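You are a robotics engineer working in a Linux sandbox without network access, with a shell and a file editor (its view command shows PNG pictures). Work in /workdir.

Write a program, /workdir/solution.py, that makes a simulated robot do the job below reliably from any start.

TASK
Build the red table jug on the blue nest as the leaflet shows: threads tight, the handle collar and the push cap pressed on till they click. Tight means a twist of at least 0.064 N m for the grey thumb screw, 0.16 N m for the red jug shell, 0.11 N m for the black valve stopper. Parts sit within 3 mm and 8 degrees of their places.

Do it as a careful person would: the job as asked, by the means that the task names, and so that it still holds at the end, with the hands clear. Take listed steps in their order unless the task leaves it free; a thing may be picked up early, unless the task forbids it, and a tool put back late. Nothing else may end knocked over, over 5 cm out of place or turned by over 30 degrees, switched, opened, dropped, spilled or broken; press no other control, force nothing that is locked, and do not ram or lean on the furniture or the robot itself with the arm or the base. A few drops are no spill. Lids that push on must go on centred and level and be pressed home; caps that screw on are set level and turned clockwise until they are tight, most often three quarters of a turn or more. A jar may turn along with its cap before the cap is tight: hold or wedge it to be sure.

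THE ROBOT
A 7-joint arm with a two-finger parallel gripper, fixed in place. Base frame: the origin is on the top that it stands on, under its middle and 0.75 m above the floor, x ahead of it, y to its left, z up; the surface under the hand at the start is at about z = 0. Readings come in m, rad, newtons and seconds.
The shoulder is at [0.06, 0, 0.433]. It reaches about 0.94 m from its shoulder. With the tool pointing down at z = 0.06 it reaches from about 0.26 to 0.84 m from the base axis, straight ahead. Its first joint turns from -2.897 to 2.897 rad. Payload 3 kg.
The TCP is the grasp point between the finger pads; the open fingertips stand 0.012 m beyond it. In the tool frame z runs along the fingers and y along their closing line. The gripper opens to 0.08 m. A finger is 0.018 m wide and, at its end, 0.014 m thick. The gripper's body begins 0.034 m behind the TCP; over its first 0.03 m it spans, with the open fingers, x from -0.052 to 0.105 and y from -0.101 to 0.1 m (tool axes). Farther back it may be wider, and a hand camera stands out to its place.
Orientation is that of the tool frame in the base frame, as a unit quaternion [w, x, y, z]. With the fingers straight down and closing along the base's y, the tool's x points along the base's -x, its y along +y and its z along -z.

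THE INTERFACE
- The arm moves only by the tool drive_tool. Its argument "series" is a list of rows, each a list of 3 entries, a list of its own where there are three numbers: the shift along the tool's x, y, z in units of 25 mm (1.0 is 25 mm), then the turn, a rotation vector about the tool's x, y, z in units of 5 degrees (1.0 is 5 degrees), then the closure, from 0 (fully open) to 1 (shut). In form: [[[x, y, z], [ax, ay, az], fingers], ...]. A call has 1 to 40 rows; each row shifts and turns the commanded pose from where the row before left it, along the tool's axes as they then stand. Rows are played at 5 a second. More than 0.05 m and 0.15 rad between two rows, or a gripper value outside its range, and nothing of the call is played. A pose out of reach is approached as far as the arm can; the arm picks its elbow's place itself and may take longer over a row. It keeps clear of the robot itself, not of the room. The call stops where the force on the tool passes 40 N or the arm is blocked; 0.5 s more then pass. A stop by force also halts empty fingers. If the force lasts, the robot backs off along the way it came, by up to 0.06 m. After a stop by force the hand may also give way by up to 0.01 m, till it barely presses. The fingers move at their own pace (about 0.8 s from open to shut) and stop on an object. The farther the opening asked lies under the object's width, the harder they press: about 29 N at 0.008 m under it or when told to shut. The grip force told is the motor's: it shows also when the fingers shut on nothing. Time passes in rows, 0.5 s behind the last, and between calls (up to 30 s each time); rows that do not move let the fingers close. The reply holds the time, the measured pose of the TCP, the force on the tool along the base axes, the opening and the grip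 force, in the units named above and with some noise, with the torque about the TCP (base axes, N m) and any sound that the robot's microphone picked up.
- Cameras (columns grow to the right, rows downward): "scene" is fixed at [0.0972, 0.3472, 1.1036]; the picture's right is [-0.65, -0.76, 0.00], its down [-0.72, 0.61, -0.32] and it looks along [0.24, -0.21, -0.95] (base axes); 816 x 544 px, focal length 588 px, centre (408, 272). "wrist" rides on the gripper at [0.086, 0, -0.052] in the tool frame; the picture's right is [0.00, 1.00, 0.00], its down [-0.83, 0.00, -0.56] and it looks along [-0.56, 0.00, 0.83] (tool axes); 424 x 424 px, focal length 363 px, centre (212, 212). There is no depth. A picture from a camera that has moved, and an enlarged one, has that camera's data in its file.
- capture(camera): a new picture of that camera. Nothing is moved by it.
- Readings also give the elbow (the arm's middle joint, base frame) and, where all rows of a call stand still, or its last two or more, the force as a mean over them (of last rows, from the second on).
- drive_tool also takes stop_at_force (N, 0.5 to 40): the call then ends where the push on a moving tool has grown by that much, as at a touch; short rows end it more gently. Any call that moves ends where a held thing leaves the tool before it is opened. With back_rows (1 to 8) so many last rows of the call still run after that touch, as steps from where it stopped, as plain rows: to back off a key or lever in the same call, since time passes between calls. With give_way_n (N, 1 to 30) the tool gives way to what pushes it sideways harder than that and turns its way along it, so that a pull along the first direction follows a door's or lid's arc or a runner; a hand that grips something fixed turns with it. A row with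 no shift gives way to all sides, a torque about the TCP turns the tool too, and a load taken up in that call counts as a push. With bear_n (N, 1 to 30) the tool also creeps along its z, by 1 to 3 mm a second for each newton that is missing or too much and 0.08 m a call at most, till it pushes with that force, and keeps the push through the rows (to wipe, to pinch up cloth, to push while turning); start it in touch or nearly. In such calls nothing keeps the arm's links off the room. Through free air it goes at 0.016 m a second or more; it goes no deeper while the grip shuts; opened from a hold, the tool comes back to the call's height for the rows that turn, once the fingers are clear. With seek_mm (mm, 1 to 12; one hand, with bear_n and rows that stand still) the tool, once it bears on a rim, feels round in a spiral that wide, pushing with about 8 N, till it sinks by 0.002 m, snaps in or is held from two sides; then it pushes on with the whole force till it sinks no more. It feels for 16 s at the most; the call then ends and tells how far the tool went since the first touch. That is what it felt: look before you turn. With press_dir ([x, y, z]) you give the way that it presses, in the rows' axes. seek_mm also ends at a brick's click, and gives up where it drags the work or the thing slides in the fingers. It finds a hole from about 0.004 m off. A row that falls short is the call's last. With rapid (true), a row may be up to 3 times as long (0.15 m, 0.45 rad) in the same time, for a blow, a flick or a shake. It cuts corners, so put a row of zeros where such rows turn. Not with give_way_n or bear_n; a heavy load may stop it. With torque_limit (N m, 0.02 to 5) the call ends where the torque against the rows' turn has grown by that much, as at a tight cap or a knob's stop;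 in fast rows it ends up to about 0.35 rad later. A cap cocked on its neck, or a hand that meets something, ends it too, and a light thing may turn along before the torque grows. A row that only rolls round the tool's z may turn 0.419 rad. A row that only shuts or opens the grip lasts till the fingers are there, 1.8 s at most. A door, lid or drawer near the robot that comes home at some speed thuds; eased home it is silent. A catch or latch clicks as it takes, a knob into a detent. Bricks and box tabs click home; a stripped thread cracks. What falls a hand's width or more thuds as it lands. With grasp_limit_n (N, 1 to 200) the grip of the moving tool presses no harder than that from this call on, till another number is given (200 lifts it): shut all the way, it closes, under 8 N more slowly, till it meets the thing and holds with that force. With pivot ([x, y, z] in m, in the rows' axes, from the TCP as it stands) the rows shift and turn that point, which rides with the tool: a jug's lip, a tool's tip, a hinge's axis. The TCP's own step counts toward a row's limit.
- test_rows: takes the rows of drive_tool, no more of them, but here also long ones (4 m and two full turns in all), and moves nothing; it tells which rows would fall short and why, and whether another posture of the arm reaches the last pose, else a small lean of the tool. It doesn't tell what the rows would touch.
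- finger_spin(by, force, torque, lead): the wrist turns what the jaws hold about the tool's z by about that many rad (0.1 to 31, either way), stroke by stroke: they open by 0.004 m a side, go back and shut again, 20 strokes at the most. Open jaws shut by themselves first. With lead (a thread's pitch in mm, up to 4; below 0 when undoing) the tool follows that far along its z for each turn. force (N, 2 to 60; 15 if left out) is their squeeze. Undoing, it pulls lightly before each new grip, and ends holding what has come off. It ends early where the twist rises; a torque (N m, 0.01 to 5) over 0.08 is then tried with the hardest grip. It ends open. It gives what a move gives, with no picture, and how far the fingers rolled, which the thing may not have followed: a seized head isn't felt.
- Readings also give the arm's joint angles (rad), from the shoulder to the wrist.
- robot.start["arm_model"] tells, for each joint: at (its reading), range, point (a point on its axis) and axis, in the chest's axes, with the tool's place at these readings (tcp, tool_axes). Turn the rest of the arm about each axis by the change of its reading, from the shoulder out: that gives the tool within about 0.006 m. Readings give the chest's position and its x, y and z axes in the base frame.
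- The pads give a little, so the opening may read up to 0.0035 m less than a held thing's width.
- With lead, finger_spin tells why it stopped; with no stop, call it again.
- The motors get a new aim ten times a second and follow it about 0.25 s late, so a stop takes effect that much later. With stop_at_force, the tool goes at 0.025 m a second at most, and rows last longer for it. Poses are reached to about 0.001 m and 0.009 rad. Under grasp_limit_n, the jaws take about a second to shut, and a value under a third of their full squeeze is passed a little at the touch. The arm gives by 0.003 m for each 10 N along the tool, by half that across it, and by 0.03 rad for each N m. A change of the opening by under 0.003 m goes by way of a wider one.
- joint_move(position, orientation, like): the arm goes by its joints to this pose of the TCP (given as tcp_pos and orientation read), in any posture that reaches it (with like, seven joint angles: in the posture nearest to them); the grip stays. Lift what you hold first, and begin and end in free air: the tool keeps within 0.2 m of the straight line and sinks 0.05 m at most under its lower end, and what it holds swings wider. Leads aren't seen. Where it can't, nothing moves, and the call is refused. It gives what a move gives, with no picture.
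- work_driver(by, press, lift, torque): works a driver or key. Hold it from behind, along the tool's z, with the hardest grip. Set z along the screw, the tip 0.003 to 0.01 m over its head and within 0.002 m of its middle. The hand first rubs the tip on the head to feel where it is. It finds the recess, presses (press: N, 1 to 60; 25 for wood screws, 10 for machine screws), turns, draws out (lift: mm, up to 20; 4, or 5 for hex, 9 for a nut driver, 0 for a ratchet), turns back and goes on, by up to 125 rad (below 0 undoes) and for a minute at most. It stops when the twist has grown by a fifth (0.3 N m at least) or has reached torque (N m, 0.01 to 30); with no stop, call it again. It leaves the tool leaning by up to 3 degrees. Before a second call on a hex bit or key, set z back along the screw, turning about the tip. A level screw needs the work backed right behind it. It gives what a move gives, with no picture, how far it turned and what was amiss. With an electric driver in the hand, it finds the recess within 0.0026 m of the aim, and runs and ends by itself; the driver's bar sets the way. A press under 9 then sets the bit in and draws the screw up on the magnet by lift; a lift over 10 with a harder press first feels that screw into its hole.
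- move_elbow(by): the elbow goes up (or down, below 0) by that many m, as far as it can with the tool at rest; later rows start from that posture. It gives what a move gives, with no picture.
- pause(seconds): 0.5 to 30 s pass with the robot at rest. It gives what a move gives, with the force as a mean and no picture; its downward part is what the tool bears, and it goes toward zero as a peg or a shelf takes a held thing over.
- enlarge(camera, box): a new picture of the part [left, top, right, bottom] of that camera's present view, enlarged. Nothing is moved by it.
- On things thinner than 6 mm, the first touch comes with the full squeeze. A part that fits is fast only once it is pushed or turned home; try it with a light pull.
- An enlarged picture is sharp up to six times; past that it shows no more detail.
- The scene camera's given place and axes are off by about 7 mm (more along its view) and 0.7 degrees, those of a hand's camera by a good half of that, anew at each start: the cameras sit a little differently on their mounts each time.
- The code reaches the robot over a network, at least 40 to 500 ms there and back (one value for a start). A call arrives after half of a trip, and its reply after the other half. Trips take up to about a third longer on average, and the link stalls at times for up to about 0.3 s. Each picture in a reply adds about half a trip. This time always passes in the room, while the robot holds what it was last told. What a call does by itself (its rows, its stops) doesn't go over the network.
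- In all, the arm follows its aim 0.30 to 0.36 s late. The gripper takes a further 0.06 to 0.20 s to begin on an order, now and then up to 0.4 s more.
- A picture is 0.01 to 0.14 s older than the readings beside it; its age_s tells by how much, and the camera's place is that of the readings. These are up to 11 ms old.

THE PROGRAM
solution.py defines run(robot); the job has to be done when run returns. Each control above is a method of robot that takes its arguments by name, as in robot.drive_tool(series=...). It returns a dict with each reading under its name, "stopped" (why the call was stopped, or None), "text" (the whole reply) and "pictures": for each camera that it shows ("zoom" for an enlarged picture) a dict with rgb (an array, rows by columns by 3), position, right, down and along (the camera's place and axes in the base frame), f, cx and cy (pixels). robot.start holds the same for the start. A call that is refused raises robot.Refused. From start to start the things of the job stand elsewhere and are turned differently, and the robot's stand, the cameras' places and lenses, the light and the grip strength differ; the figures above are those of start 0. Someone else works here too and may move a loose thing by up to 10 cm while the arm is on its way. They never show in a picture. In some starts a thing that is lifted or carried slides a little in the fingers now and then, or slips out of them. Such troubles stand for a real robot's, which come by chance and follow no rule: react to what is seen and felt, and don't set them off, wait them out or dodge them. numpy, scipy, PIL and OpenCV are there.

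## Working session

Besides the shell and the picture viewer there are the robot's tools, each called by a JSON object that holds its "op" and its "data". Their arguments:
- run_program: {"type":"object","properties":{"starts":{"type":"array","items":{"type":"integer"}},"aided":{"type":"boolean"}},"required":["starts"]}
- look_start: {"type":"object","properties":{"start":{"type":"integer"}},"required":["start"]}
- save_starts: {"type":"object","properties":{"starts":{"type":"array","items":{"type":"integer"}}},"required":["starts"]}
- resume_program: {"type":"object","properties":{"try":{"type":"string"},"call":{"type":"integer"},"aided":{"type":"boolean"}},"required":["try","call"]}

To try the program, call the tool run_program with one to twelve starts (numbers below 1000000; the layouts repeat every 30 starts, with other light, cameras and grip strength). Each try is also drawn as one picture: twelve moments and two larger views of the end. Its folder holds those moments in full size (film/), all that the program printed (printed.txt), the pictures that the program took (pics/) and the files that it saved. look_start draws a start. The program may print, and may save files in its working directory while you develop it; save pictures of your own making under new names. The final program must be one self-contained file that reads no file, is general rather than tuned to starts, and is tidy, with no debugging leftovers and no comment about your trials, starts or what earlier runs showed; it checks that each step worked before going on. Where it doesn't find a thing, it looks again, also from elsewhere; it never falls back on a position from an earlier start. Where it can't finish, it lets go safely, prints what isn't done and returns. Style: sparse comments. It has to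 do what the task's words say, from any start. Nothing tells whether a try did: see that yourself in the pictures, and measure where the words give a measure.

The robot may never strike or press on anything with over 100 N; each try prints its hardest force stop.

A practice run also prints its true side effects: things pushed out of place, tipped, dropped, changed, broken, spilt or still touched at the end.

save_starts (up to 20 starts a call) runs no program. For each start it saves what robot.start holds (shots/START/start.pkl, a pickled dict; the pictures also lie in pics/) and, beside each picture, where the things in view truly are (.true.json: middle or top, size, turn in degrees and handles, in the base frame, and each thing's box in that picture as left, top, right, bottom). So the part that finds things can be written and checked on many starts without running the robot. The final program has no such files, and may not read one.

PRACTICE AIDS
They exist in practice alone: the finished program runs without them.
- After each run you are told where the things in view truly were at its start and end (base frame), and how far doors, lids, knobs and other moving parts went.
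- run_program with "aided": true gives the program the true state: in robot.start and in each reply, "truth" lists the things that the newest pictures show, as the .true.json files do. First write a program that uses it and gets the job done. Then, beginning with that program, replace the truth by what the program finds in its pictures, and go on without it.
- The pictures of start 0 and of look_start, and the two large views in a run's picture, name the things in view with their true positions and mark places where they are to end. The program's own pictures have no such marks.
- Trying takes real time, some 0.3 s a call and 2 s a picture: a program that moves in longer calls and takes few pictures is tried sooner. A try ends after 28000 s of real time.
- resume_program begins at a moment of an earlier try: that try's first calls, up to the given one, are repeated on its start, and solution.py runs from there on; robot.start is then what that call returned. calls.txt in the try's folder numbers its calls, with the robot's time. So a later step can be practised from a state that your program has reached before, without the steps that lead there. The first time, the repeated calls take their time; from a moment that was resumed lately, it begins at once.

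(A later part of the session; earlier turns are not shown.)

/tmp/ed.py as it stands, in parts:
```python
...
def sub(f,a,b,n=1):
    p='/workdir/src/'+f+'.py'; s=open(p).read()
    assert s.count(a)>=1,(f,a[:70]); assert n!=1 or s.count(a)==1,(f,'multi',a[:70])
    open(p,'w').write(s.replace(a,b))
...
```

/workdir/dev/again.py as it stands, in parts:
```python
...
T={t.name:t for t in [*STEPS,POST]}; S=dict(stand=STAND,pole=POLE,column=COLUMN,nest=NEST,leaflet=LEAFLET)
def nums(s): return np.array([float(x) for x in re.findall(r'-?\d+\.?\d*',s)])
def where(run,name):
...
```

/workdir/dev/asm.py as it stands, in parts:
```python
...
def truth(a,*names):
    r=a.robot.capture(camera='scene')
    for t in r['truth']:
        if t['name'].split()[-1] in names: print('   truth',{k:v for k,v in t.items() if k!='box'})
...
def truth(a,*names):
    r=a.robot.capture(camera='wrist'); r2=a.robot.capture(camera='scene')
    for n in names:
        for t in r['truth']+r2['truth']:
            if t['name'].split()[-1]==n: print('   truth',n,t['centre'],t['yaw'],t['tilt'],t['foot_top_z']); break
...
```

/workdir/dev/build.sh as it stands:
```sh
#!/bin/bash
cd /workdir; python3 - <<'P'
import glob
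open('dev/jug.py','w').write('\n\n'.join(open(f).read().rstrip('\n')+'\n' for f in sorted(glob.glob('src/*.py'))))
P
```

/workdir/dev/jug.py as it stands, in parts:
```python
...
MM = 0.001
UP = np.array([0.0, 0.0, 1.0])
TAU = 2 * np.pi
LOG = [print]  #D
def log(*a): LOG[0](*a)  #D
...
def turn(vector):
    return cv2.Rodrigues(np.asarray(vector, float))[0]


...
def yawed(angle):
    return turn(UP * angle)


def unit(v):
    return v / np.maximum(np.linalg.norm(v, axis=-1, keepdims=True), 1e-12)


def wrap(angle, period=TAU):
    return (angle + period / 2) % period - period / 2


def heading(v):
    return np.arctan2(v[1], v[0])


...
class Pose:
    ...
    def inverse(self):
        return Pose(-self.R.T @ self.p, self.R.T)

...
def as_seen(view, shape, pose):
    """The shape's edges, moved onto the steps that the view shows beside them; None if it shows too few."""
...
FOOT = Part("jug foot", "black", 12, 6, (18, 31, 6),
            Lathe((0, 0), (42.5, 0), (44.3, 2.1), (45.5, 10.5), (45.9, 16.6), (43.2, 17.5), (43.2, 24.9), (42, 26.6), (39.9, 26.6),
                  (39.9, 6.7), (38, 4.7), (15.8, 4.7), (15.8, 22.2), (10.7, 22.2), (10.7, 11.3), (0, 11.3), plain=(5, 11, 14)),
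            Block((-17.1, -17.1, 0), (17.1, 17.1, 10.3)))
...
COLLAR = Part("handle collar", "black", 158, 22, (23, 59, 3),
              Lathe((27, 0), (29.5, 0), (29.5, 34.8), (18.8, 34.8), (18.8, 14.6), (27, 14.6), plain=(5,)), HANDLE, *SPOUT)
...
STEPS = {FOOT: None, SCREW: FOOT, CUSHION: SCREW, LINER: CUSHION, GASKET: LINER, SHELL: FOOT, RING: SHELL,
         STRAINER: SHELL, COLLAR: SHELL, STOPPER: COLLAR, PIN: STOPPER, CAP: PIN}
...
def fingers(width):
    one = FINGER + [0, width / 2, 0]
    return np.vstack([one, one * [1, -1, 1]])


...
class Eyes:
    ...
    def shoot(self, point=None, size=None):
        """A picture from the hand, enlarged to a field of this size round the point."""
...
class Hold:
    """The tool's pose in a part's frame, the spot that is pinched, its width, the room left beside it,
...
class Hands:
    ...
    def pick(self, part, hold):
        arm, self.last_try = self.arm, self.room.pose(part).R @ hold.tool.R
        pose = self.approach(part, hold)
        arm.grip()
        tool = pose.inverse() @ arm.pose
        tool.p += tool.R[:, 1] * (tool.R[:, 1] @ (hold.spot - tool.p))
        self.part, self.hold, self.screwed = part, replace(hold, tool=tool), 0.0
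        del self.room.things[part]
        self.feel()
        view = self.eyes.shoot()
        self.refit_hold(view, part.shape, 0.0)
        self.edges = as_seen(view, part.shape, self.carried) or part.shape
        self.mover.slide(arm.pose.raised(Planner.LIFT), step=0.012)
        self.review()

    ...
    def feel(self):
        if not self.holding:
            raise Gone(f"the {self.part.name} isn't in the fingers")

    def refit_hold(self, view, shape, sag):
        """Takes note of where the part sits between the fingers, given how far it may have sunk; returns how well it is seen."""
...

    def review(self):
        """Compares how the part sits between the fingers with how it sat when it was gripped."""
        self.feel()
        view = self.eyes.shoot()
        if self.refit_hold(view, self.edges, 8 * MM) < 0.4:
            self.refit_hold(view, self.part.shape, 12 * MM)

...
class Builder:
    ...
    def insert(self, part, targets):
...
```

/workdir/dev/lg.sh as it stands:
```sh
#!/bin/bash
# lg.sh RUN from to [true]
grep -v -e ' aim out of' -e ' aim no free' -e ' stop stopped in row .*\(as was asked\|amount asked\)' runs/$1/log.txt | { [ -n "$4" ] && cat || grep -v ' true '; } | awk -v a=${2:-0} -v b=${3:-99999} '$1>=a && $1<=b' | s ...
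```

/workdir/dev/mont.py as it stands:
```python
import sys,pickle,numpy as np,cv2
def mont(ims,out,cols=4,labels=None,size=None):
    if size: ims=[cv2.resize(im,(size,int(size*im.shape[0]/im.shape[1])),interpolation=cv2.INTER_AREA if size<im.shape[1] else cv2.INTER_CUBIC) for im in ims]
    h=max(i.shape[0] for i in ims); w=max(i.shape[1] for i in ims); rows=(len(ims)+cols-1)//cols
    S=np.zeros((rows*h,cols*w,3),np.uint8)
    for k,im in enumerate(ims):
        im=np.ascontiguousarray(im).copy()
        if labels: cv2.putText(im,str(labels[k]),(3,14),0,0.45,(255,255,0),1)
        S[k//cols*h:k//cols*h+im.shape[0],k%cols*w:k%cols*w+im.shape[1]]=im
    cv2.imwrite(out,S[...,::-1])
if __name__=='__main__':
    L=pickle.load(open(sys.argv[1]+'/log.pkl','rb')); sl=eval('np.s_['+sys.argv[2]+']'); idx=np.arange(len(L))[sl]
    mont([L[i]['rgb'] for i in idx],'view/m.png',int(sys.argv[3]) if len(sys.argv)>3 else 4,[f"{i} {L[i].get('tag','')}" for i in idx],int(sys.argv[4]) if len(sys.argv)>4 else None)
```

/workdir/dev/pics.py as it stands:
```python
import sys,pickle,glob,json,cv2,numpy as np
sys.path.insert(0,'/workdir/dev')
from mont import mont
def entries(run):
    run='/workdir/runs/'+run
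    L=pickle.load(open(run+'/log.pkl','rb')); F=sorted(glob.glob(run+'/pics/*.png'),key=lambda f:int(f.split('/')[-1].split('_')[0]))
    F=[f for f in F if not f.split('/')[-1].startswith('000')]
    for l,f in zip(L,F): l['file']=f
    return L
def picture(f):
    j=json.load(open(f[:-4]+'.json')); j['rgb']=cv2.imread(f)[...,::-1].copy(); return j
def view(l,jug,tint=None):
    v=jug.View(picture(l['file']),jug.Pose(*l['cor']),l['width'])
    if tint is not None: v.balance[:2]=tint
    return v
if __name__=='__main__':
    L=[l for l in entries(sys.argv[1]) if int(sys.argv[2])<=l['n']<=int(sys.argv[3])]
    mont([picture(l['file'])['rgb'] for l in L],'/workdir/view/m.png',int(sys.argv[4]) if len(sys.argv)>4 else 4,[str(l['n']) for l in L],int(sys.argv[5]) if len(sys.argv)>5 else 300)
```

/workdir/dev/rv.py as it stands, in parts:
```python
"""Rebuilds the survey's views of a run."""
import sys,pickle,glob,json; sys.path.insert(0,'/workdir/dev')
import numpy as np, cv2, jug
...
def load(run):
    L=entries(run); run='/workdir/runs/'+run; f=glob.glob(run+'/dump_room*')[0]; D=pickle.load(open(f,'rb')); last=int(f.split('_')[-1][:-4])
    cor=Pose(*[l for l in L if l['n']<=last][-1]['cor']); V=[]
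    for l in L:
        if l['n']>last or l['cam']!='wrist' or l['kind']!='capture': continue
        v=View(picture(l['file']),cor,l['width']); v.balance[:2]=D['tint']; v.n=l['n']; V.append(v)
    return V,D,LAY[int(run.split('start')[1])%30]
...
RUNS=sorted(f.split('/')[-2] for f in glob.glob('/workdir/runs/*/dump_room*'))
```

View /workdir/view/m.png

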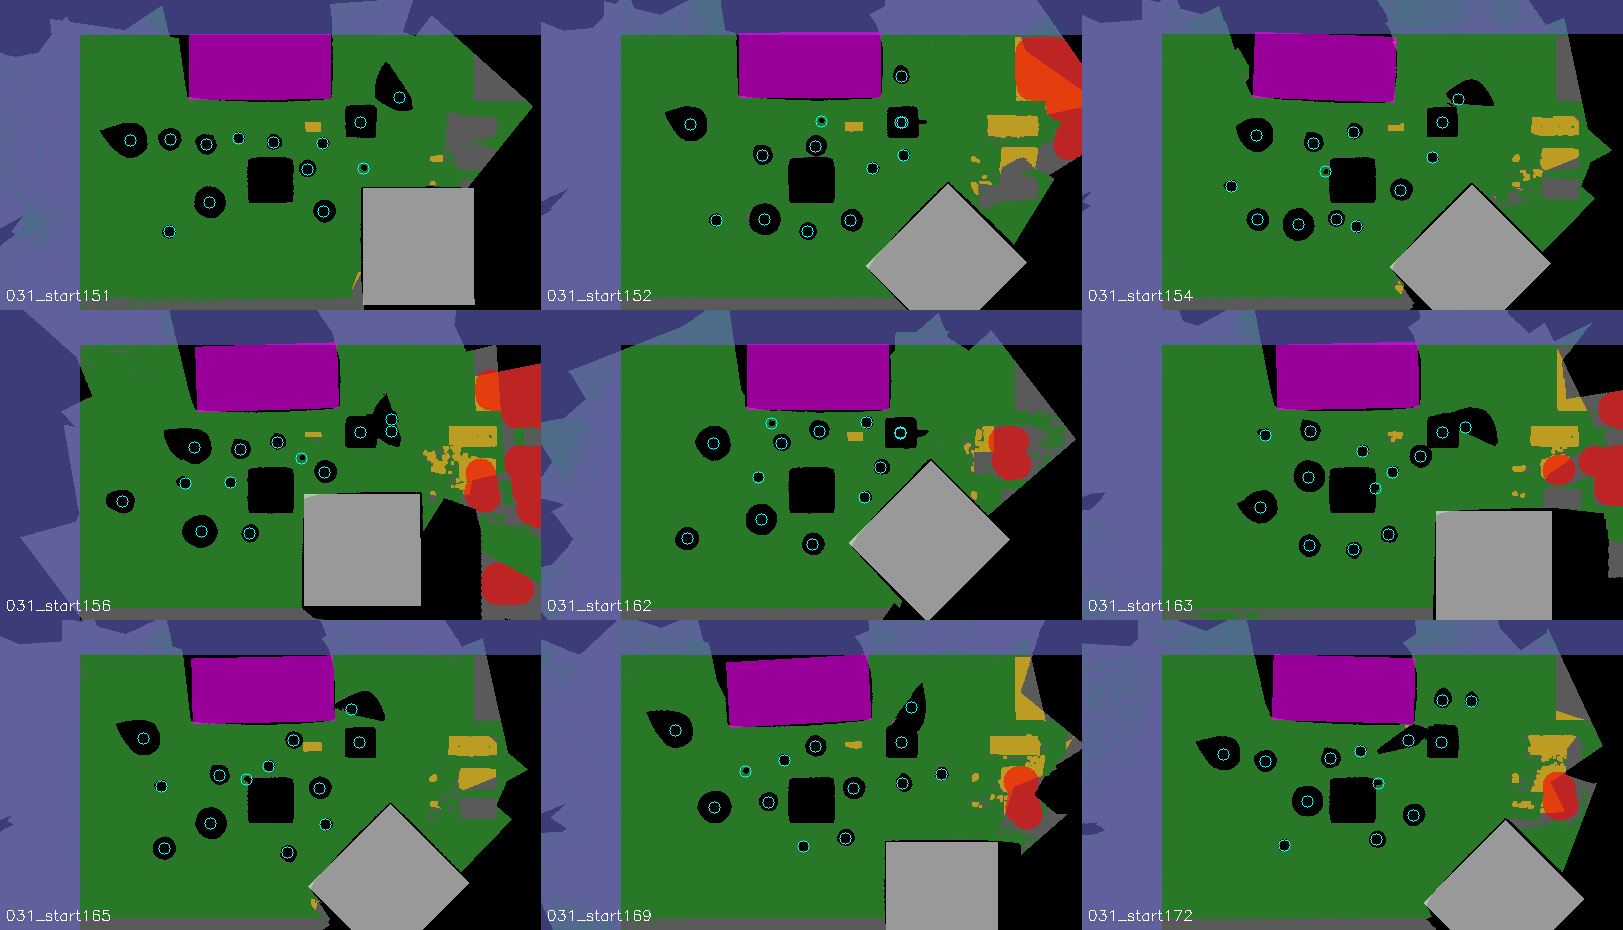

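```bash
cd /workdir; for r in 152 154 156 162 163 165 169 172; do echo "--- $r"; grep -e '=====' -e TROUBLE -e 'HEARD' -e ' move ' -e 'make room' -e ' touch ' runs/031_start$r/log.txt | sed -e 's/  */ /g' | python3 -c "
import sys,re
out=[];n=0
for l in sys.stdin:
    w=l.split(); t=w[0]
    if w[2]=='touch': n+=1; continue
    if n>2: out.append(f'<{n} touches>')
    n=0
    if w[2]=='=====': out.append('|'+t+':'+w[-1])
    elif w[2]=='move':
        m=re.search(r'move .*?(\w+) (\w+) slant (\S+) (\S+)',l)
        if m[2]!='insert' or m[1]=='collar': out.append(f'{t} {m[1]} {m[2]} {m[3]} {m[4]}')
    else: out.append(t+' '+' '.join(w[2:])[:62].replace('TROUBLE ','!').replace('Trouble stopped on the way:',''))
print(' '.join(out))
"; done
```

```text
--- 152
|180:foot <26 touches> |582:screw 616 ! the held thing left the to |898:cushion |959:liner |1043:gasket 1058 !Gone the neck gasket has moved |1172:shell |1435:ring |1502:strainer |1572:collar 1572 collar insert 0.00 0.00 1642 HEARD snap |1659:stopper |1896:pin |1970:cap 2024 HEARD snap
--- 154
|144:foot |212:screw |354:cushion |411:liner |485:gasket |531:shell |723:ring |777:strainer |831:collar 831 collar rest_on_neck 0.25 1.37 928 collar insert 0.02 0.00 979 HEARD snap |992:stopper |1152:pin 1182 !NoWay no room to set the valve pin down |1248:cap 1287 HEARD snap
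--- 156
|149:foot |228:screw |441:cushion |490:liner |543:gasket |587:shell |766:ring |816:strainer |866:collar 866 collar rest_on_neck 0.32 1.38 935 collar insert 0.01 0.00 986 HEARD snap |996:stopper |1143:pin |1207:cap 1246 HEARD snap
--- 162
|151:foot |207:screw |343:cushion |390:liner |438:gasket |481:shell |682:ring |730:strainer |780:collar 780 collar rest_on_neck 0.40 0.39 <13 touches> 960 collar insert 0.02 0.00 1010 HEARD snap |1024:stopper |1200:pin |1244:cap 1284 HEARD snap
--- 163
|162:foot |232:screw |414:cushion |461:liner |521:gasket |566:shell 592 HEARD thud 592 ! the held thing left the to |883:ring <10 touches> <8 touches> |1160:strainer |1210:collar 1210 collar rest_on_neck 0.48 1.57 1249 !NoWay no room to set the handle collar down 1288 collar rest_on_neck 0.22 1.57 1310 !Gone the handle collar has moved 1363 collar rest_on_neck 0.05 1.57 <3 touches> 1482 collar insert 0.01 0.00 1523 HEARD snap |1537:stopper |1728:pin 1756 !NoWay no room to set the valve pin down |1837:cap 1885 HEARD snap
--- 165
|158:foot |229:screw |390:cushion |456:liner |516:gasket |562:shell |773:ring |836:strainer |886:collar 886 collar park 0.08 0.09 958 collar rest_on_neck 0.05 1.57 1046 collar insert 0.02 0.00 1098 HEARD snap |1112:stopper 1142 ! stopped in row 6: the held |1367:pin <26 touches> |1721:cap 1768 HEARD snap
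--- 169
|176:foot |242:screw |483:cushion |538:liner |589:gasket |648:shell |878:ring |937:strainer |1003:collar 1003 collar rest_on_neck 0.37 1.26 <22 touches> 1380 collar insert 0.01 0.00 1448 HEARD snap |1463:stopper |1675:pin |1730:cap 1777 HEARD snap
--- 172
|150:foot |221:screw |440:cushion |502:liner |562:gasket |612:shell <4 touches> |840:ring |882:strainer |939:collar 939 collar insert 0.21 0.45 <3 touches> 1031 HEARD snap |1045:stopper |1207:pin |1265:cap 1304 HEARD snap
```

```bash
cd /workdir; W=140 dev/lg.sh 031_start152 180 330 true | grep -v -e ' bear ' | head -42;  W=140 dev/lg.sh 031_start152 540 582 true | grep -v -e ' bear '; echo; W=140 dev/lg.sh 031_start165 1367 1490 true | grep -v -e ' bear ' | head -28
```

```text
180 #87 accept handle collar 1.10 [374.88 -161.57 81.13] [-0. -0. 1.]
180 #87 ===== jug foot
190 #90 true [458. 332. 13.] -60.00 0 [0. 26.] tcp [489.2 322.4 131.4]
196 #93 true [458. 332. 13.] -60.00 0 [0. 26.] tcp [461. 343.4 135.2]
201 #96 true [458. 332. 13.] -60.00 0 [0. 26.] tcp [427.9 337.4 130.4]
201 #96 foot [458.13 332.79 -0. ] 0.49
201 #96 socket 29.99 0.77 0.39
201 #96 move jug foot insert slant 0.00 0.00 spot [0. 0. 18.] 6.00 0.00
209 #100 true [458. 332. 13.] -60.00 0 [0. 26.] tcp [457.2 331.6 73.9]
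209 #100 sight jug foot [0.4 0.31 -0. ] [458.52 333.11 -0. ] 0.52 0.00
212 #102 true [458. 332. 13.] -60.00 0 [0. 26.] tcp [460.5 333.7 46. ]
212 #102 sight jug foot [0.39 0.29 -0. ] [458.52 333.08 -0. ] 0.52 0.00
218 #106 true [458. 332. 13.] -60.00 0 [0. 26.] tcp [458.4 331.6 24. ]
218 #106 grip jug foot [-0.01 0.59 0. ] -0.00 0.50 0.55 31.10 at [458.71 332.79 0. ]
221 #108 true [458. 332. 35.] -60.00 0 [22. 48.] tcp [458.1 331.6 45.6]
221 #108 held jug foot [0.02 -0.27 -0.21] -0.07 0.82 0.82 31.10 at [458.41 332.79 21.6 ]
226 #112 true [442. 152. 47.] -55.00 0 [34. 60.] tcp [442. 151.5 57.9]
226 #112 held jug foot [0.06 -0.17 0.17] 0.15 0.63 0.64 30.30 at [442.23 152.81 33.9 ]
242 #122 touch [0. 0. 0.] 4.80 [0.54 0.01 4.8 ] [0.03 0.33 3.16]
247 #125 lead [-0.88 9.85 0. ] [-0.52 -0.14 3.07]
248 #127 true [442. 152. 31.] -55.00 0 [18. 45.] tcp [441.8 151.9 42.6]
248 #127 held jug foot [0.25 -0.51 0.11] 0.04 0.61 0.61 30.30 at [441.99 153.19 18.6 ]
259 #133 touch [0. 0. 0.] 4.50 [-0.06 0.18 4.5 ] [1.84 -1.3 3.5 ]
263 #136 lead [-1.65 -14.4 0. ] [2.54 -1.88 4.94]
274 #143 touch [-1.07 -1.22 0. ] 5.50 [-0.53 -1.72 5.5 ] [-0.66 -0.32 3. ]
278 #146 lead [21.36 -3.13 0. ] [-0.67 -0.1 2.67]
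289 #153 touch [0.29 -1.74 0. ] 4.90 [0.49 0.04 4.9 ] [0.93 0.77 3.02]
294 #156 lead [5.71 0.41 -0. ] [1.22 1.21 5.38]
305 #163 touch [0. 0. 0.] 5.60 [0.13 0.45 5.6 ] [-0.55 0.01 2.93]
306 #165 true [442. 153. 32.] -60.00 0 [18. 45.] tcp [442.1 152.8 42.9]
306 #165 held jug foot [0.13 -0.06 0.14] 0.01 0.63 0.64 30.20 at [442.52 154.05 18.9 ]
317 #171 touch [0.64 -0.64 0. ] 5.20 [0.97 0.44 5.2 ] [-2.88 -0.53 3.54]
328 #178 touch [-0.23 -0.87 0. ] 5.20 [0.36 -0.43 5.2 ] [-0.85 2.61 3.63]
543 #317 touch [-1.27 1.27 0. ] 5.50 [-0.81 0.92 5.5 ] [-1.08 -0.21 3.28]
554 #324 touch [0.47 -1.74 0. ] 5.90 [1.63 -1.2 5.9 ] [-0.34 -0.03 2.94]
558 #327 lead [3.58 25.38 -0. ] [0. 0.08 2.66]
559 #329 true [443. 151. 32.] -58.00 1 [18. 46.] tcp [442.9 150.7 42.3]
559 #329 held jug foot [-0.3 -0.44 -0.12] 0.38 0.62 0.62 30.10 at [443.09 151.73 18.3 ]
570 #335 touch [0. 0. 0.] 4.00 [0.22 0.31 4. ] [1.93 -0.36 2.55]
577 #340 true [442. 152. 25.] -45.00 0 [12. 38.] tcp [447.5 159.6 114.5]
582 #343 true [442. 152. 25.] -45.00 0 [12. 38.] tcp [434.2 156.3 113.4]
582 #343 inspect jug foot [441.62 153.52 11.44] top [441.63 153.62 38.04] 0.20 -35.82 [0.78]
582 #343 ===== thumb screw
582 #343 move thumb screw insert slant 0.00 0.00 spot [0. 0. 17.] 6.00 0.00

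1367 #798 true [407. 117. 196.] -116.00 0 [182. 210.] tcp [415.3 115.3 282.6]
1367 #798 inspect valve stopper [407.6 116.7 182.61] top [407.78 116.76 211.21] 0.38 -44.98 [0.75]
1367 #798 ===== valve pin
1367 #798 move valve pin insert slant 0.39 0.39 spot [0. 0. 26.5] 6.00 0.00
1384 #802 true [503. 120. 15.] 47.00 0 [0. 30.] tcp [531.6 126.5 78.9]
1384 #802 sight valve pin [-0.5 -0.43 -0. ] [504.02 119.87 -0. ] 0.70 0.00
1387 #804 true [503. 120. 15.] 47.00 0 [0. 30.] tcp [519.1 124.1 51.3]
1387 #804 sight valve pin [-0.43 -0.42 -0. ] [504.09 119.88 -0. ] 0.67 0.00
1395 #811 true [503. 120. 15.] 47.00 1 [0. 30.] tcp [511.2 122.5 32.6]
1395 #811 grip valve pin [0.01 0.16 0.05] -0.00 0.70 0.73 12.70 at [503.94 120.44 0. ]
1397 #813 true [503. 121. 38.] 47.00 1 [23. 53.] tcp [510.8 123.4 55.2]
1397 #813 held valve pin [-0.61 0.2 0.16] -0.08 0.78 0.75 12.70 at [503.53 121.33 22.55]
1403 #817 true [407. 117. 243.] 77.00 1 [227. 258.] tcp [412.7 122.6 260.2]
1403 #817 held valve pin [-0.67 0.22 0.32] -0.27 0.78 0.76 12.70 at [407.65 116.87 227.51]
1413 #820 touch [0. 0. 0.] 2.95 [0.31 -0.26 2.95] [-0.62 -0.21 3.38]
1417 #823 lead [2.72 5.1 -0. ] [-0.58 -0.35 2.92]
1418 #825 true [407. 117. 207.] 77.00 0 [192. 222.] tcp [412. 122.3 224.3]
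1418 #825 held valve pin [0.85 -0.05 -1.49] -6.26 0.49 0.55 12.60 at [407.02 116.24 191.66]
1427 #831 touch [-0.23 -0.87 0. ] 3.11 [-0.37 -0.69 3.11] [0.42 0. 3.54]
1431 #834 lead [-0.21 6.83 0. ] [-0.16 -0.5 5.66]
1441 #841 touch [-1.63 -1.78 0. ] 3.33 [-1.03 -2.07 3.33] [0.77 1.52 3.55]
1445 #844 lead [10.73 9.37 -0. ] [0.36 2.18 4.65]
1454 #851 touch [-3.69 -2.93 0. ] 3.52 [-2.37 -1.3 3.52] [1.2 0.57 3. ]
1458 #854 lead [9.79 0.72 -0. ] [1.04 0.69 2.92]
1464 #858 touch [-0.87 -0.23 0. ] 2.83 [-0.23 1.13 2.83] [-0.43 -1.29 3.31]
1466 #860 true [406. 118. 207.] 77.00 0 [192. 222.] tcp [411.4 123.4 224. ]
1466 #860 held valve pin [0.62 0.12 -1.61] -6.29 0.49 0.51 12.90 at [406.46 117.43 191.34]
1475 #866 touch [-0.64 0.64 0. ] 2.55 [-0.23 0.81 2.55] [-0.76 -0.95 3.35]
```

```bash
cd /workdir; W=140 dev/lg.sh 031_start163 883 1160 true | grep -v -e ' bear ' -e ' lead ' | head -50; echo; W=140 dev/lg.sh 031_start169 1003 1380 true | grep -v -e ' bear ' -e ' lead ' | head -56
```

```text
883 #561 true [205. 470. 100.] 104.00 0 [28. 171.] tcp [201.8 478.1 241.6]
883 #561 inspect jug shell [205.47 469.77 27.85] top [205.12 469.52 170.45] 0.17 30.02 [0.68]
883 #561 ===== trim ring
883 #561 move trim ring insert slant 0.00 0.00 spot [0. 0. 4.5] 6.00 0.00
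891 #565 true [308. 265. 5.] -135.00 0 [0. 9.] tcp [310.6 266.3 64.9]
891 #565 sight trim ring [-0.73 0.35 0. ] [308.35 264.88 0. ] 0.60 0.00
893 #567 true [308. 265. 5.] -135.00 0 [0. 9.] tcp [307. 265.8 34.2]
893 #567 sight trim ring [-0.85 0.31 0. ] [308.23 264.84 0. ] 0.58 0.00
901 #574 true [308. 265. 5.] -135.00 0 [0. 9.] tcp [307.5 266. 13.5]
901 #574 grip trim ring [-0.41 0.39 -0. ] -0.00 0.49 0.57 58.50 at [308.13 264.83 0. ]
903 #576 true [307. 265. 26.] -135.00 0 [21. 30.] tcp [307.4 265.4 34.6]
903 #576 held trim ring [-0.2 -0.04 0.16] 0.11 0.74 0.74 58.50 at [307.95 264.63 21.1 ]
910 #580 true [206. 471. 191.] -15.00 0 [187. 196.] tcp [204.8 470.3 200.2]
910 #580 held trim ring [-0. -0.07 0.31] 0.14 0.61 0.61 58.50 at [205.44 469.59 186.7 ]
922 #587 touch [0. 0. 0.] 11.30 [0.92 0.78 11.3 ] [-0.96 -1.84 4.08]
926 #592 true [206. 471. 166.] -14.00 14 [152. 180.] tcp [205.4 470.8 174.1]
926 #592 held trim ring [-1.93 -0.45 0.16] 1.29 0.44 0.34 58.50 at [206.04 470.09 160.6 ]
935 #598 touch [0.7 -0.4 0. ] 11.30 [1.02 -0.26 11.3 ] [-1.44 -0.51 3.91]
948 #608 touch [0.47 -1.27 0. ] 11.30 [-0.02 -0.78 11.3 ] [0.9 0.03 3.15]
960 #618 touch [-0.59 -1.47 0. ] 11.20 [-0.41 -0.65 11.2 ] [0.96 0.74 3.86]
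976 #630 touch [-0.52 -2.38 0. ] 11.20 [-0.34 -1.88 11.2 ] [0.17 1.94 3.56]
977 #632 true [204. 468. 166.] -15.00 14 [152. 180.] tcp [203.7 467.5 174.6]
977 #632 held trim ring [1.01 0.07 -2.54] 1.77 0.39 0.35 58.50 at [204.39 466.81 161.1 ]
977 #632 held trim ring [-0.51 -0.38 -0.15] 2.96 0.42 0.39 58.50 at [204.39 466.81 161.1 ]
986 #638 touch [0.78 0.45 0. ] 12.40 [0.66 0.24 12.4 ] [-0.36 -1.3 3.61]
995 #645 touch [0.78 -0.45 0. ] 12.40 [0.58 0.17 12.4 ] [-0.86 -0.24 3.95]
1004 #652 touch [0. -0.9 0. ] 12.40 [-0.16 -0.27 12.4 ] [1.4 0.57 3.64]
1013 #659 touch [-0.78 -0.45 0. ] 12.50 [-0.55 -0.64 12.5 ] [1.66 0.9 3.5 ]
1018 #664 true [204. 470. 167.] -14.00 18 [151. 184.] tcp [203.1 469.2 175.9]
1018 #664 held trim ring [2.78 0.1 5.21] -10.46 0.43 0.33 58.40 at [203.78 468.48 162.4 ]
1018 #664 SLID trim ring [2.78 0.1 5.21] -10.46
1028 #670 touch [-0.78 0.45 0. ] -1.13 [0.12 2.01 -1.13] [1.65 -0.01 2.14]
1034 #675 true [204. 470. 157.] -13.00 7 [148. 166.] tcp [197.8 466.5 228. ]
1038 #678 true [204. 470. 157.] -13.00 7 [148. 166.] tcp [200.6 481.5 228.5]
1038 #678 inspect trim ring [204.02 468.14 152.79] top [204.67 469.34 161.88] 8.55 29.85 [0.73]
1038 #678 move trim ring insert slant 0.15 0.00 spot [0. 0. 6.6] 6.00 0.00
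1051 #682 true [204. 470. 157.] -13.00 7 [148. 166.] tcp [208.1 477.6 217.4]
1051 #682 sight trim ring [-0.25 -0.65 0.21] [203.78 467.49 153. ] 0.53 0.00
1053 #684 true [204. 470. 157.] -13.00 7 [148. 166.] tcp [206.2 473.2 190.1]
1053 #684 sight trim ring [-0.11 -0.7 1.58] [203.92 467.43 154.37] 0.53 0.00
1062 #691 true [204. 470. 158.] -14.00 6 [149. 167.] tcp [204.9 471.4 169.7]
1062 #691 grip trim ring [0.87 -0.11 0. ] -0.00 0.34 0.35 56.60 at [203.64 467.59 154.37]
1063 #693 true [204. 471. 181.] -14.00 6 [172. 190.] tcp [205.1 472.2 192.2]
1063 #693 held trim ring [-2.1 -0.32 2.55] 2.63 0.53 0.32 56.60 at [203.86 468.36 176.87]
1063 #693 SLID trim ring [-2.1 -0.32 2.55] 2.63
1067 #697 true [206. 473. 193.] -13.00 3 [186. 199.] tcp [205.6 472.5 204.8]
1067 #697 held trim ring [1.47 -0.22 -1.11] -1.65 0.52 0.43 56.60 at [204.72 469.29 186.61]
1076 #703 touch [0. 0. 0.] 21.32 [0.35 0.68 21.32] [-0.24 -1.16 3.44]
1080 #708 true [206. 474. 179.] -14.00 2 [173. 184.] tcp [205.6 474.3 190.7]
1080 #708 held trim ring [-0.59 -0.23 2.22] -0.85 0.50 0.40 56.60 at [204.76 471.03 172.52]

1003 #588 true [370. -254. 158.] 158.00 0 [135. 180.] tcp [355.3 -243.4 304.2]
1003 #588 inspect tea strainer [370.41 -253.86 135.58] top [370.24 -253.65 181.08] 0.33 -179.96 [0.73]
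1003 #588 ===== handle collar
1003 #588 move handle collar rest_on_neck slant 0.37 1.26 spot [-56. 0. 24.25] 6.00 0.00
1036 #592 true [87. -520. 26.] -90.00 90 [-17. 68.] tcp [25.7 -482.8 73.5]
1036 #592 sight handle collar [0.1 -0.65 0.75] [68.38 -537.53 30.24] 0.64 0.00
1039 #594 true [87. -520. 26.] -90.00 90 [-17. 68.] tcp [34.5 -483. 49.2]
1039 #594 sight handle collar [0.18 -0.78 0.8 ] [68.47 -537.66 30.29] 0.63 0.00
1048 #601 true [87. -518. 31.] -89.00 94 [-19. 81.] tcp [41. -482.1 28.3]
1048 #601 grip handle collar [0.34 -0.01 0. ] 0.00 0.42 0.38 11.90 at [68.83 -537.81 30.4 ]
1051 #603 true [87. -517. 51.] -89.00 91 [1. 102.] tcp [40.9 -479.7 49.1]
1051 #603 held handle collar [2.31 -0.02 -1.1 ] 1.44 0.54 0.53 11.70 at [68.94 -535.05 51.03]
1061 #608 true [367. -235. 179.] -68.00 1 [121. 236.] tcp [364. -197.8 224.8]
1061 #608 held handle collar [3.46 -0.05 -1.45] -7.28 0.54 0.33 11.30 at [369.66 -253.59 198.36]
1061 #608 SLID handle collar [3.46 -0.05 -1.45] -7.28
1080 #618 touch [0. 0. 0.] 11.73 [0.42 0.32 11.73] [0.6 -0.14 1.65]
1086 #623 true [364. -238. 153.] -74.00 4 [93. 213.] tcp [362.9 -202.1 200. ]
1086 #623 held handle collar [-0.81 0.07 1.07] 0.38 0.61 0.60 11.30 at [370.89 -253.58 172.39]
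1094 #628 touch [1.15 1.06 0. ] 9.46 [1.24 1.21 9.46] [0.18 0.65 2.52]
1109 #638 touch [1.58 2.01 0. ] 9.57 [1.81 2.17 9.57] [-0.26 0.19 1.88]
1121 #647 touch [0.25 -0.86 0. ] 12.34 [0.26 -0.57 12.34] [-0.04 1.35 2.5 ]
1140 #659 touch [0.3 0.36 0. ] 9.46 [1.27 1.15 9.46] [-0.05 0.2 2.32]
1141 #661 true [365. -237. 151.] -73.00 5 [90. 211.] tcp [362.8 -202. 197.9]
1141 #661 held handle collar [-0.96 -0.05 1.23] 1.11 0.60 0.57 11.20 at [371.25 -253.55 170.56]
1151 #667 touch [-0.62 -0.65 0. ] 11.39 [-0.83 0.04 11.39] [-0.26 0.73 1.89]
1165 #676 touch [-0.87 0.21 0. ] 9.16 [-0.57 0.93 9.16] [-0.37 0.6 2.29]
1173 #681 touch [-0.25 0.86 0. ] 9.15 [-0.31 0.97 9.15] [-0.08 0.27 2.45]
1184 #689 touch [0.62 0.65 0. ] 9.31 [0.76 0.48 9.31] [-0.31 1.08 2.37]
1190 #694 true [366. -237. 150.] -73.00 6 [89. 210.] tcp [363.6 -202.2 197.1]
1190 #694 held handle collar [-1. 0.03 0.89] 1.03 0.61 0.56 11.30 at [371.31 -253.84 169.72]
1199 #700 touch [0.61 1.26 0. ] 8.89 [0.6 1.42 8.89] [-0.11 0.36 1.67]
1218 #712 touch [1.64 1.07 0. ] 8.36 [1.58 1.5 8.36] [-0.49 0.58 1.98]
1232 #722 touch [2.45 2.04 0. ] 8.77 [2.2 1.98 8.77] [-0.36 0.15 1.67]
1244 #731 touch [0.87 -0.21 0. ] 11.90 [0.99 -0.27 11.9 ] [-0.39 1.37 1.95]
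1246 #733 true [366. -238. 152.] -74.00 6 [91. 213.] tcp [363.7 -202.8 199.1]
1246 #733 held handle collar [-1.01 -0.06 1.04] 4.01 0.58 0.55 11.20 at [371.48 -254.47 171.8 ]
1255 #739 touch [0.5 -1.73 0. ] 12.70 [1.1 -0.87 12.7 ] [-0.75 1.01 1.57]
1267 #746 touch [0.43 1.75 0. ] 8.29 [0.85 2.32 8.29] [-0.6 -0.34 1.86]
1280 #755 touch [-1.25 -1.3 0. ] 11.47 [-1.26 -1.78 11.47] [-0.81 2.29 3.02]
1296 #766 touch [1.73 0.5 0. ] 10.03 [1.85 1.05 10.03] [0.34 1.44 2.24]
1301 #771 true [367. -237. 151.] -74.00 7 [89. 212.] tcp [364.2 -201.5 197.7]
1301 #771 held handle collar [-1.06 -0.06 0.87] 2.36 0.59 0.58 11.20 at [372.26 -253.27 170.67]
1310 #776 touch [1.42 1.8 0. ] 8.68 [1.6 1.73 8.68] [-0.53 0.4 2.25]
1325 #786 touch [2.19 2.57 0. ] 9.05 [2.22 2.05 9.05] [-0.59 0.07 1.63]
1336 #794 touch [-1.75 0.43 0. ] 11.69 [-1.31 0.25 11.69] [0.41 -0.44 1.54]
1350 #804 touch [1.3 -1.25 0. ] 12.94 [0.79 -0.42 12.94] [-0.59 0.76 1.93]
1352 #806 true [367. -238. 154.] -74.00 8 [91. 216.] tcp [363.8 -203.5 201.1]
1352 #806 held handle collar [-1.23 0.07 0.69] 4.93 0.61 0.30 11.20 at [371.93 -254.99 173.54]
1352 #806 SLID handle collar [-1.23 0.07 0.69] 4.93
1366 #813 touch [-0.5 1.73 0. ] 3.92 [-0.77 1.55 3.92] [-0.1 -0.9 1.4]
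1374 #819 true [365. -238. 140.] -70.00 0 [84. 196.] tcp [371.2 -242.9 303.8]
1380 #822 true [365. -238. 140.] -70.00 0 [84. 196.] tcp [359.7 -253.5 302.9]
1380 #822 inspect handle collar [371.33 -254.18 159. ] top [371.4 -254.45 193.79] 0.46 -69.91 [0.79]
1380 #822 move handle collar insert slant 0.01 0.00 spot [0. 0. 23.] 6.00 0.00
```

```bash
cd /workdir; cat > dev/held.py <<'P'
"""Replays the in-hand tracking on logged pictures against the truth."""
import sys,re,types; sys.path.insert(0,'/workdir/dev')
from rv import *
from pics import view
BY={p.name:p for p in STEPS}
def nums(s): return np.array([float(x) for x in re.findall(r'-?\d+\.?\d*',s)])
def cases(run):
    E={l['n']:l for l in entries(run)}; d='/workdir/runs/'+run; D=pickle.load(open(glob.glob(d+'/dump_room*')[0],'rb')); out=[]; cur=None; collar=D['things']['T:handle collar'][1]
    for l in open(d+'/log.txt'):
        w=l.split()
        if len(w)<4 or not w[1].startswith('#'): continue
        n=int(w[1][1:])
        if w[2]=='cal': bias=nums(l.split('[')[-1])*MM
        if w[2]=='move': spot=nums(l.split('spot')[1])[:3]*MM; cur=None
        if w[2]=='inspect' and 'collar' in l:
            v=l.split('['); f,t=nums(v[1])[:3],nums(v[2]); collar=Pose(f*MM,turn(np.cross(UP,unit(t[:3]-f)))@yawed(np.radians(t[4])))
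        if w[2] in('grip','held'):
            part=[p for k,p in BY.items() if ' '+k+' ' in l][0]; e=E[n]; q=e['quat']
            arm=Pose(np.array(e['tcp'])-bias,Rotation.from_quat([*q[1:],q[0]]).as_matrix()); t=[t for t in e['truth'] or () if t['name'].endswith(part.name)]
            if w[2]=='grip':
                at=nums(l.split(' at ')[1])*MM; cur=None
                if part is COLLAR: R=collar.R if np.linalg.norm(collar.p-at)<.003 else None
                else: R=yawed(np.radians(t[0]['yaw'])) if t and t[0]['tilt']<3 and abs(at[2])<.001 else None
                if R is not None: cur=dict(run=run,part=part,pose=Pose(at,R),spot=spot,steps=[],tint=D['tint']); out.append(cur)
            if cur is not None and not(cur['steps'] and cur['steps'][-1][0]['n']==n): cur['steps'].append((e,arm,t[0] if t else None))
    return out
def replay(c,say=False):
    h=Hands.__new__(Hands); h.arm=types.SimpleNamespace(); h.mover=types.SimpleNamespace(); h.eyes=types.SimpleNamespace(); part=h.part=c['part']; errs=[]
    jug.LOG[0]=(lambda *a:print('    ',*[np.round(x,2) if not isinstance(x,str) else x for x in a])) if say else (lambda *a:None)
    for i,(e,arm,t) in enumerate(c['steps']):
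        h.arm.pose,h.arm.width=arm,e['width']; v=view(e,jug,c['tint']); h.eyes.shoot=lambda:v
        if i==0:
            h.hold=Hold(c['pose'].inverse()@arm,c['spot'],e['width']); h.take_note()
        else: h.feel=lambda:None; h.review()
        if t:
            p=h.carried; mid=p@part.shape.middle; dy=wrap(heading(p.R[:,0])-np.radians(t['yaw']),TAU/4) if part is FOOT else 0
            if i<=1: off=p.R.T@(np.array(t['centre'])-mid)*(part is COLLAR)
            err=np.r_[(mid+p.R@off-t['centre'])/MM,np.degrees(p.tilt)-t['tilt'],np.degrees(dy)]; errs.append(err)
            if say: print(e['n'],err,'tilt',t['tilt'])
    return np.array(errs)
if __name__=='__main__':
    if len(sys.argv)>2 and sys.argv[1]!='all':
        for c in cases(sys.argv[1]):
            if c['part'].name.endswith(sys.argv[2]): replay(c,True)
    else:
        tot=bad=0
        for run in [r for r in RUNS if r[:3] in('027','031')][int(sys.argv[2])::2]:
            for c in cases(run):
                E=replay(c)
                if not len(E): continue
                b=(np.linalg.norm(E[:,:3],axis=1)>2.6)|(np.abs(E[:,3:]).max(1)>3.5); tot+=len(E); bad+=b.sum()
                if b.any(): print(run,c['part'].name,c['steps'][0][0]['n'],f'{b.sum()}/{len(E)}',E[b][0],flush=True)
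        print(bad,'of',tot)
P
cat dev/ed.py; python3 - <<'P'
import sys; sys.path.insert(0,'/workdir/dev')
from ed import *
sub('j_hands','''        self.feel()
        view = self.eyes.shoot()
        self.refit_hold(view, part.shape, 0.0)
        self.edges = as_seen(view, part.shape, self.carried) or part.shape
        self.mover.slide''','''        self.feel()
        self.take_note()
        self.mover.slide''')
sub('j_hands','''    def review(self):''','''    def take_note(self):
        """Notes how the part sits and looks between the fingers."""
        view, shape = self.eyes.shoot(), self.part.shape
        self.refit_hold(view, shape, 0.0)
        self.edges = as_seen(view, shape, self.carried) or shape

    def review(self):''')
P
bash dev/build.sh; (python3 dev/held.py all 0 > /tmp/h0.txt & python3 dev/held.py all 1 > /tmp/h1.txt; wait); cat /tmp/h0.txt /tmp/h1.txt
```

```text
import sys
def sub(f,a,b,n=1):
    p='/workdir/src/'+f+'.py'; s=open(p).read()
    assert s.count(a)>=1,(f,a[:70]); assert n!=1 or s.count(a)==1,(f,'multi',a[:70])
    open(p,'w').write(s.replace(a,b))
def func(f,start,end,new):
    """replace from the line starting with `start` up to (not including) the line starting with `end` (or EOF)"""
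    p='/workdir/src/'+f+'.py'; s=open(p).read(); i=s.index(start); j=len(s) if end is None else s.index(end,i+1)
    open(p,'w').write(s[:i]+new+s[j:])Traceback (most recent call last):
  File "/workdir/dev/held.py", line 48, in <module>
    for c in cases(run):
             ~~~~~^^^^^
  File "/workdir/dev/held.py", line 16, in cases
    v=l.split('['); f,t=nums(v[1])[:3],nums(v[2]); collar=Pose(f*MM,turn(np.cross(UP,unit(t[:3]-f)))@yawed(np.radians(t[4])))
                                                                                                                      ~^^^
IndexError: index 4 is out of bounds for axis 0 with size 3
Traceback (most recent call last):
  File "/workdir/dev/held.py", line 48, in <module>
    for c in cases(run):
             ~~~~~^^^^^
  File "/workdir/dev/held.py", line 16, in cases
    v=l.split('['); f,t=nums(v[1])[:3],nums(v[2]); collar=Pose(f*MM,turn(np.cross(UP,unit(t[:3]-f)))@yawed(np.radians(t[4])))
                                                                                                                      ~^^^
IndexError: index 4 is out of bounds for axis 0 with size 3
```

```bash
cd /workdir; grep -h 'inspect handle' runs/027_start120/log.txt | head -2; sed -i "s/if w\[2\]=='inspect' and 'collar' in l:/if w[2]=='inspect' and 'collar' in l and len(nums(l.split('[')[2]))>4:/" dev/held.py; (python3 dev/held.py all 0 > /tmp/h0.txt & python3 dev/held.py all 1 > /tmp/h1.txt; wait); cat /tmp/h0.txt /tmp/h1.txt
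```

```text
1105 #761 inspect handle collar [443.16  80.56 158.45] top [443.1   80.19 193.25] [0.77 0.45 0.62] [0.59 0.54 0.60 0.53]
1125 #776 inspect handle collar [443.35  80.55 157.42] top [443.01  80.33 192.22] [ 0.65 -0.58  0.75] [0.62 0.56 0.62 0.56]
027_start120 handle collar 618 2/8 [ 1.5  -2.27  0.02  0.19  0.  ]
027_start120 push cap 950 1/3 [ 2.26 -1.38 -1.84  0.3   0.  ]
027_start146 valve pin 854 1/5 [-0.32 -2.7  -0.51  0.39  0.  ]
027_start149 handle collar 589 1/4 [-0.91  2.68  0.09 -0.63  0.  ]
031_start152 jug foot 106 8/10 [0.27 0.81 0.2  0.15 7.54]
031_start163 trim ring 574 2/6 [ -1.43  -2.15  -0.97 -12.66   0.  ]
031_start163 push cap 1174 1/3 [-1.49 -1.82 -1.29 -0.62  0.  ]
031_start169 neck gasket 356 1/3 [ 2.35 -0.3  -1.55 -0.89  0.  ]
031_start169 handle collar 601 7/9 [4.49 0.35 1.31 3.94 0.  ]
24 of 404
027_start125 tea strainer 655 3/3 [-1.41  3.37  0.17 -0.93  0.  ]
027_start125 handle collar 691 1/3 [ 3.63 -1.61  2.45 -0.34  0.  ]
027_start125 valve stopper 762 1/3 [-0.99  0.82  4.44 -0.71  0.  ]
027_start137 jug foot 110 1/3 [ 0.55 -0.97  1.    0.12 -4.47]Traceback (most recent call last):
  File "/workdir/dev/held.py", line 48, in <module>
    for c in cases(run):
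             ~~~~~^^^^^
  File "/workdir/dev/held.py", line 8, in cases
    E={l['n']:l for l in entries(run)}; d='/workdir/runs/'+run; D=pickle.load(open(glob.glob(d+'/dump_room*')[0],'rb')); out=[]; cur=None; collar=D['things']['T:handle collar'][1]
                                                                                                                                                  ~~~~~~~~~~~^^^^^^^^^^^^^^^^^^^
KeyError: 'T:handle collar'
```

```bash
cd /workdir; sed -i "s/collar=D\['things'\]\['T:handle collar'\]\[1\]/collar=D['things'].get('T:handle collar',(0,Pose()))[1]/" dev/held.py; python3 dev/held.py all 1 > /tmp/h1.txt; cat /tmp/h1.txt; python3 dev/held.py 031_start137 foot 2>&1 | tail -1;  python3 dev/held.py 027_start137 foot; python3 dev/held.py 031_start169 collar | head -32; python3 - <<'P'
import sys; sys.path.insert(0,'/workdir/dev')
from pics import entries
import cv2, numpy as np
def g(run,ns): return np.hstack([cv2.resize(cv2.imread(l['file']),(380,380)) for l in entries(run) if l['n'] in ns])
cv2.imwrite('view/m.png',np.vstack([g('031_start152',(106,108,112,127)),g('031_start163',(574,580,592,664)),g('031_start169',(601,603,608,623))]))
P
```

```text
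027_start125 tea strainer 655 3/3 [-1.41  3.37  0.17 -0.93  0.  ]
027_start125 handle collar 691 1/3 [ 3.63 -1.61  2.45 -0.34  0.  ]
027_start125 valve stopper 762 1/3 [-0.99  0.82  4.44 -0.71  0.  ]
027_start137 jug foot 110 1/3 [ 0.55 -0.97  1.    0.12 -4.47]
027_start148 valve stopper 665 2/4 [-0.28 -0.59  0.64  9.3   0.  ]
031_start151 handle collar 1207 3/4 [ 0.    0.    0.   -5.79  0.  ]
031_start165 push cap 1059 1/3 [ 2.29  0.47 -1.24 -0.98  0.  ]
031_start172 handle collar 672 2/4 [0.63 0.82 4.3  3.65 0.  ]
14 of 389
FileNotFoundError: [Errno 2] No such file or directory: '/workdir/runs/031_start137/log.pkl'
     grip jug foot [-0.09  0.5  -0.  ] 0.0 0.57 0.59 31.0 at [644.68 258.81   0.  ]
110 [ 0.76 -0.14  0.3   0.01 -0.  ] tilt 0
     held jug foot [-0.03 -0.16 -0.25] 0.07 0.87 0.87 31.0 at [643.62 258.23  22.3 ]
112 [ 0.58  0.25 -0.4   0.17 -0.  ] tilt 0
     held jug foot [-0.09 -0.14  0.35] 0.01 0.68 0.69 30.3 at [478.54 188.05  34.7 ]
116 [ 0.55 -0.97  1.    0.12 -4.47] tilt 0
     grip handle collar [ 1.76 -0.55  0.01] -0.0 0.39 0.28 11.9 at [  68.83 -537.81   30.4 ]
601 [ 0.    0.    0.   -1.87  0.  ] tilt 94
     held handle collar [-0.29  0.24  1.25] 4.02 0.49 0.46 11.7 at [  68.83 -535.37   50.97]
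603 [0.   0.   0.   1.02 0.  ] tilt 91
     held handle collar [ 1.05 -0.3   0.27] -10.97 0.51 0.25 11.3 at [ 369.62 -253.91  198.48]
     SLID handle collar [ 1.05 -0.3   0.27] -10.97
608 [4.49 0.35 1.31 3.94 0.  ] tilt 1
     held handle collar [-0.31 -0.32  0.23] -1.99 0.63 0.59 11.3 at [ 371.4  -255.36  173.3 ]
623 [ 4.66  0.07  1.43 -1.69  0.  ] tilt 4
     held handle collar [ 0.06 -0.16  0.01] -2.27 0.6 0.57 11.2 at [ 371.77 -255.33  171.48]
661 [ 3.98 -1.01  1.52 -2.38  0.  ] tilt 5
     held handle collar [-1.1  -0.26  0.88] 0.14 0.57 0.53 11.3 at [ 371.82 -255.62  170.63]
694 [ 3.   -1.28  1.68 -3.46  0.  ] tilt 6
     held handle collar [-0.98 -0.09  0.54] -0.46 0.59 0.53 11.2 at [ 371.99 -256.25  172.71]
733 [ 3.17 -0.94  1.74 -3.38  0.  ] tilt 6
     held handle collar [-1.65 -0.22  1.15] 1.1 0.5 0.52 11.2 at [ 372.78 -255.05  171.6 ]
771 [ 2.94 -0.84  1.54 -4.08  0.  ] tilt 7
     held handle collar [-1.77  0.01  1.14] 3.91 0.55 0.52 11.2 at [ 372.44 -256.77  174.45]
806 [ 2.76 -1.35  1.56 -5.6   0.  ] tilt 8
     grip handle collar [-0.98  0.1   0.  ] 0.0 0.51 0.48 57.8 at [ 370.79 -254.36  159.09]
835 [0.   0.   0.   0.43 0.  ] tilt 0
     held handle collar [ 0.03  0.16 -0.23] -0.04 0.74 0.74 57.8 at [ 371.6  -253.76  181.09]
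837 [0.   0.   0.   0.33 0.  ] tilt 0
     held handle collar [-0.52 -0.14  0.41] 0.03 0.63 0.61 57.8 at [ 371.25 -254.21  196.09]
841 [ 0.5   1.61 -0.06  0.18  0.  ] tilt 0
     held handle collar [-0.21  0.7  -0.11] 0.06 0.63 0.63 57.8 at [ 371.71 -253.22  170.89]
856 [-0.09  1.8  -0.29  0.32  0.  ] tilt 0
```

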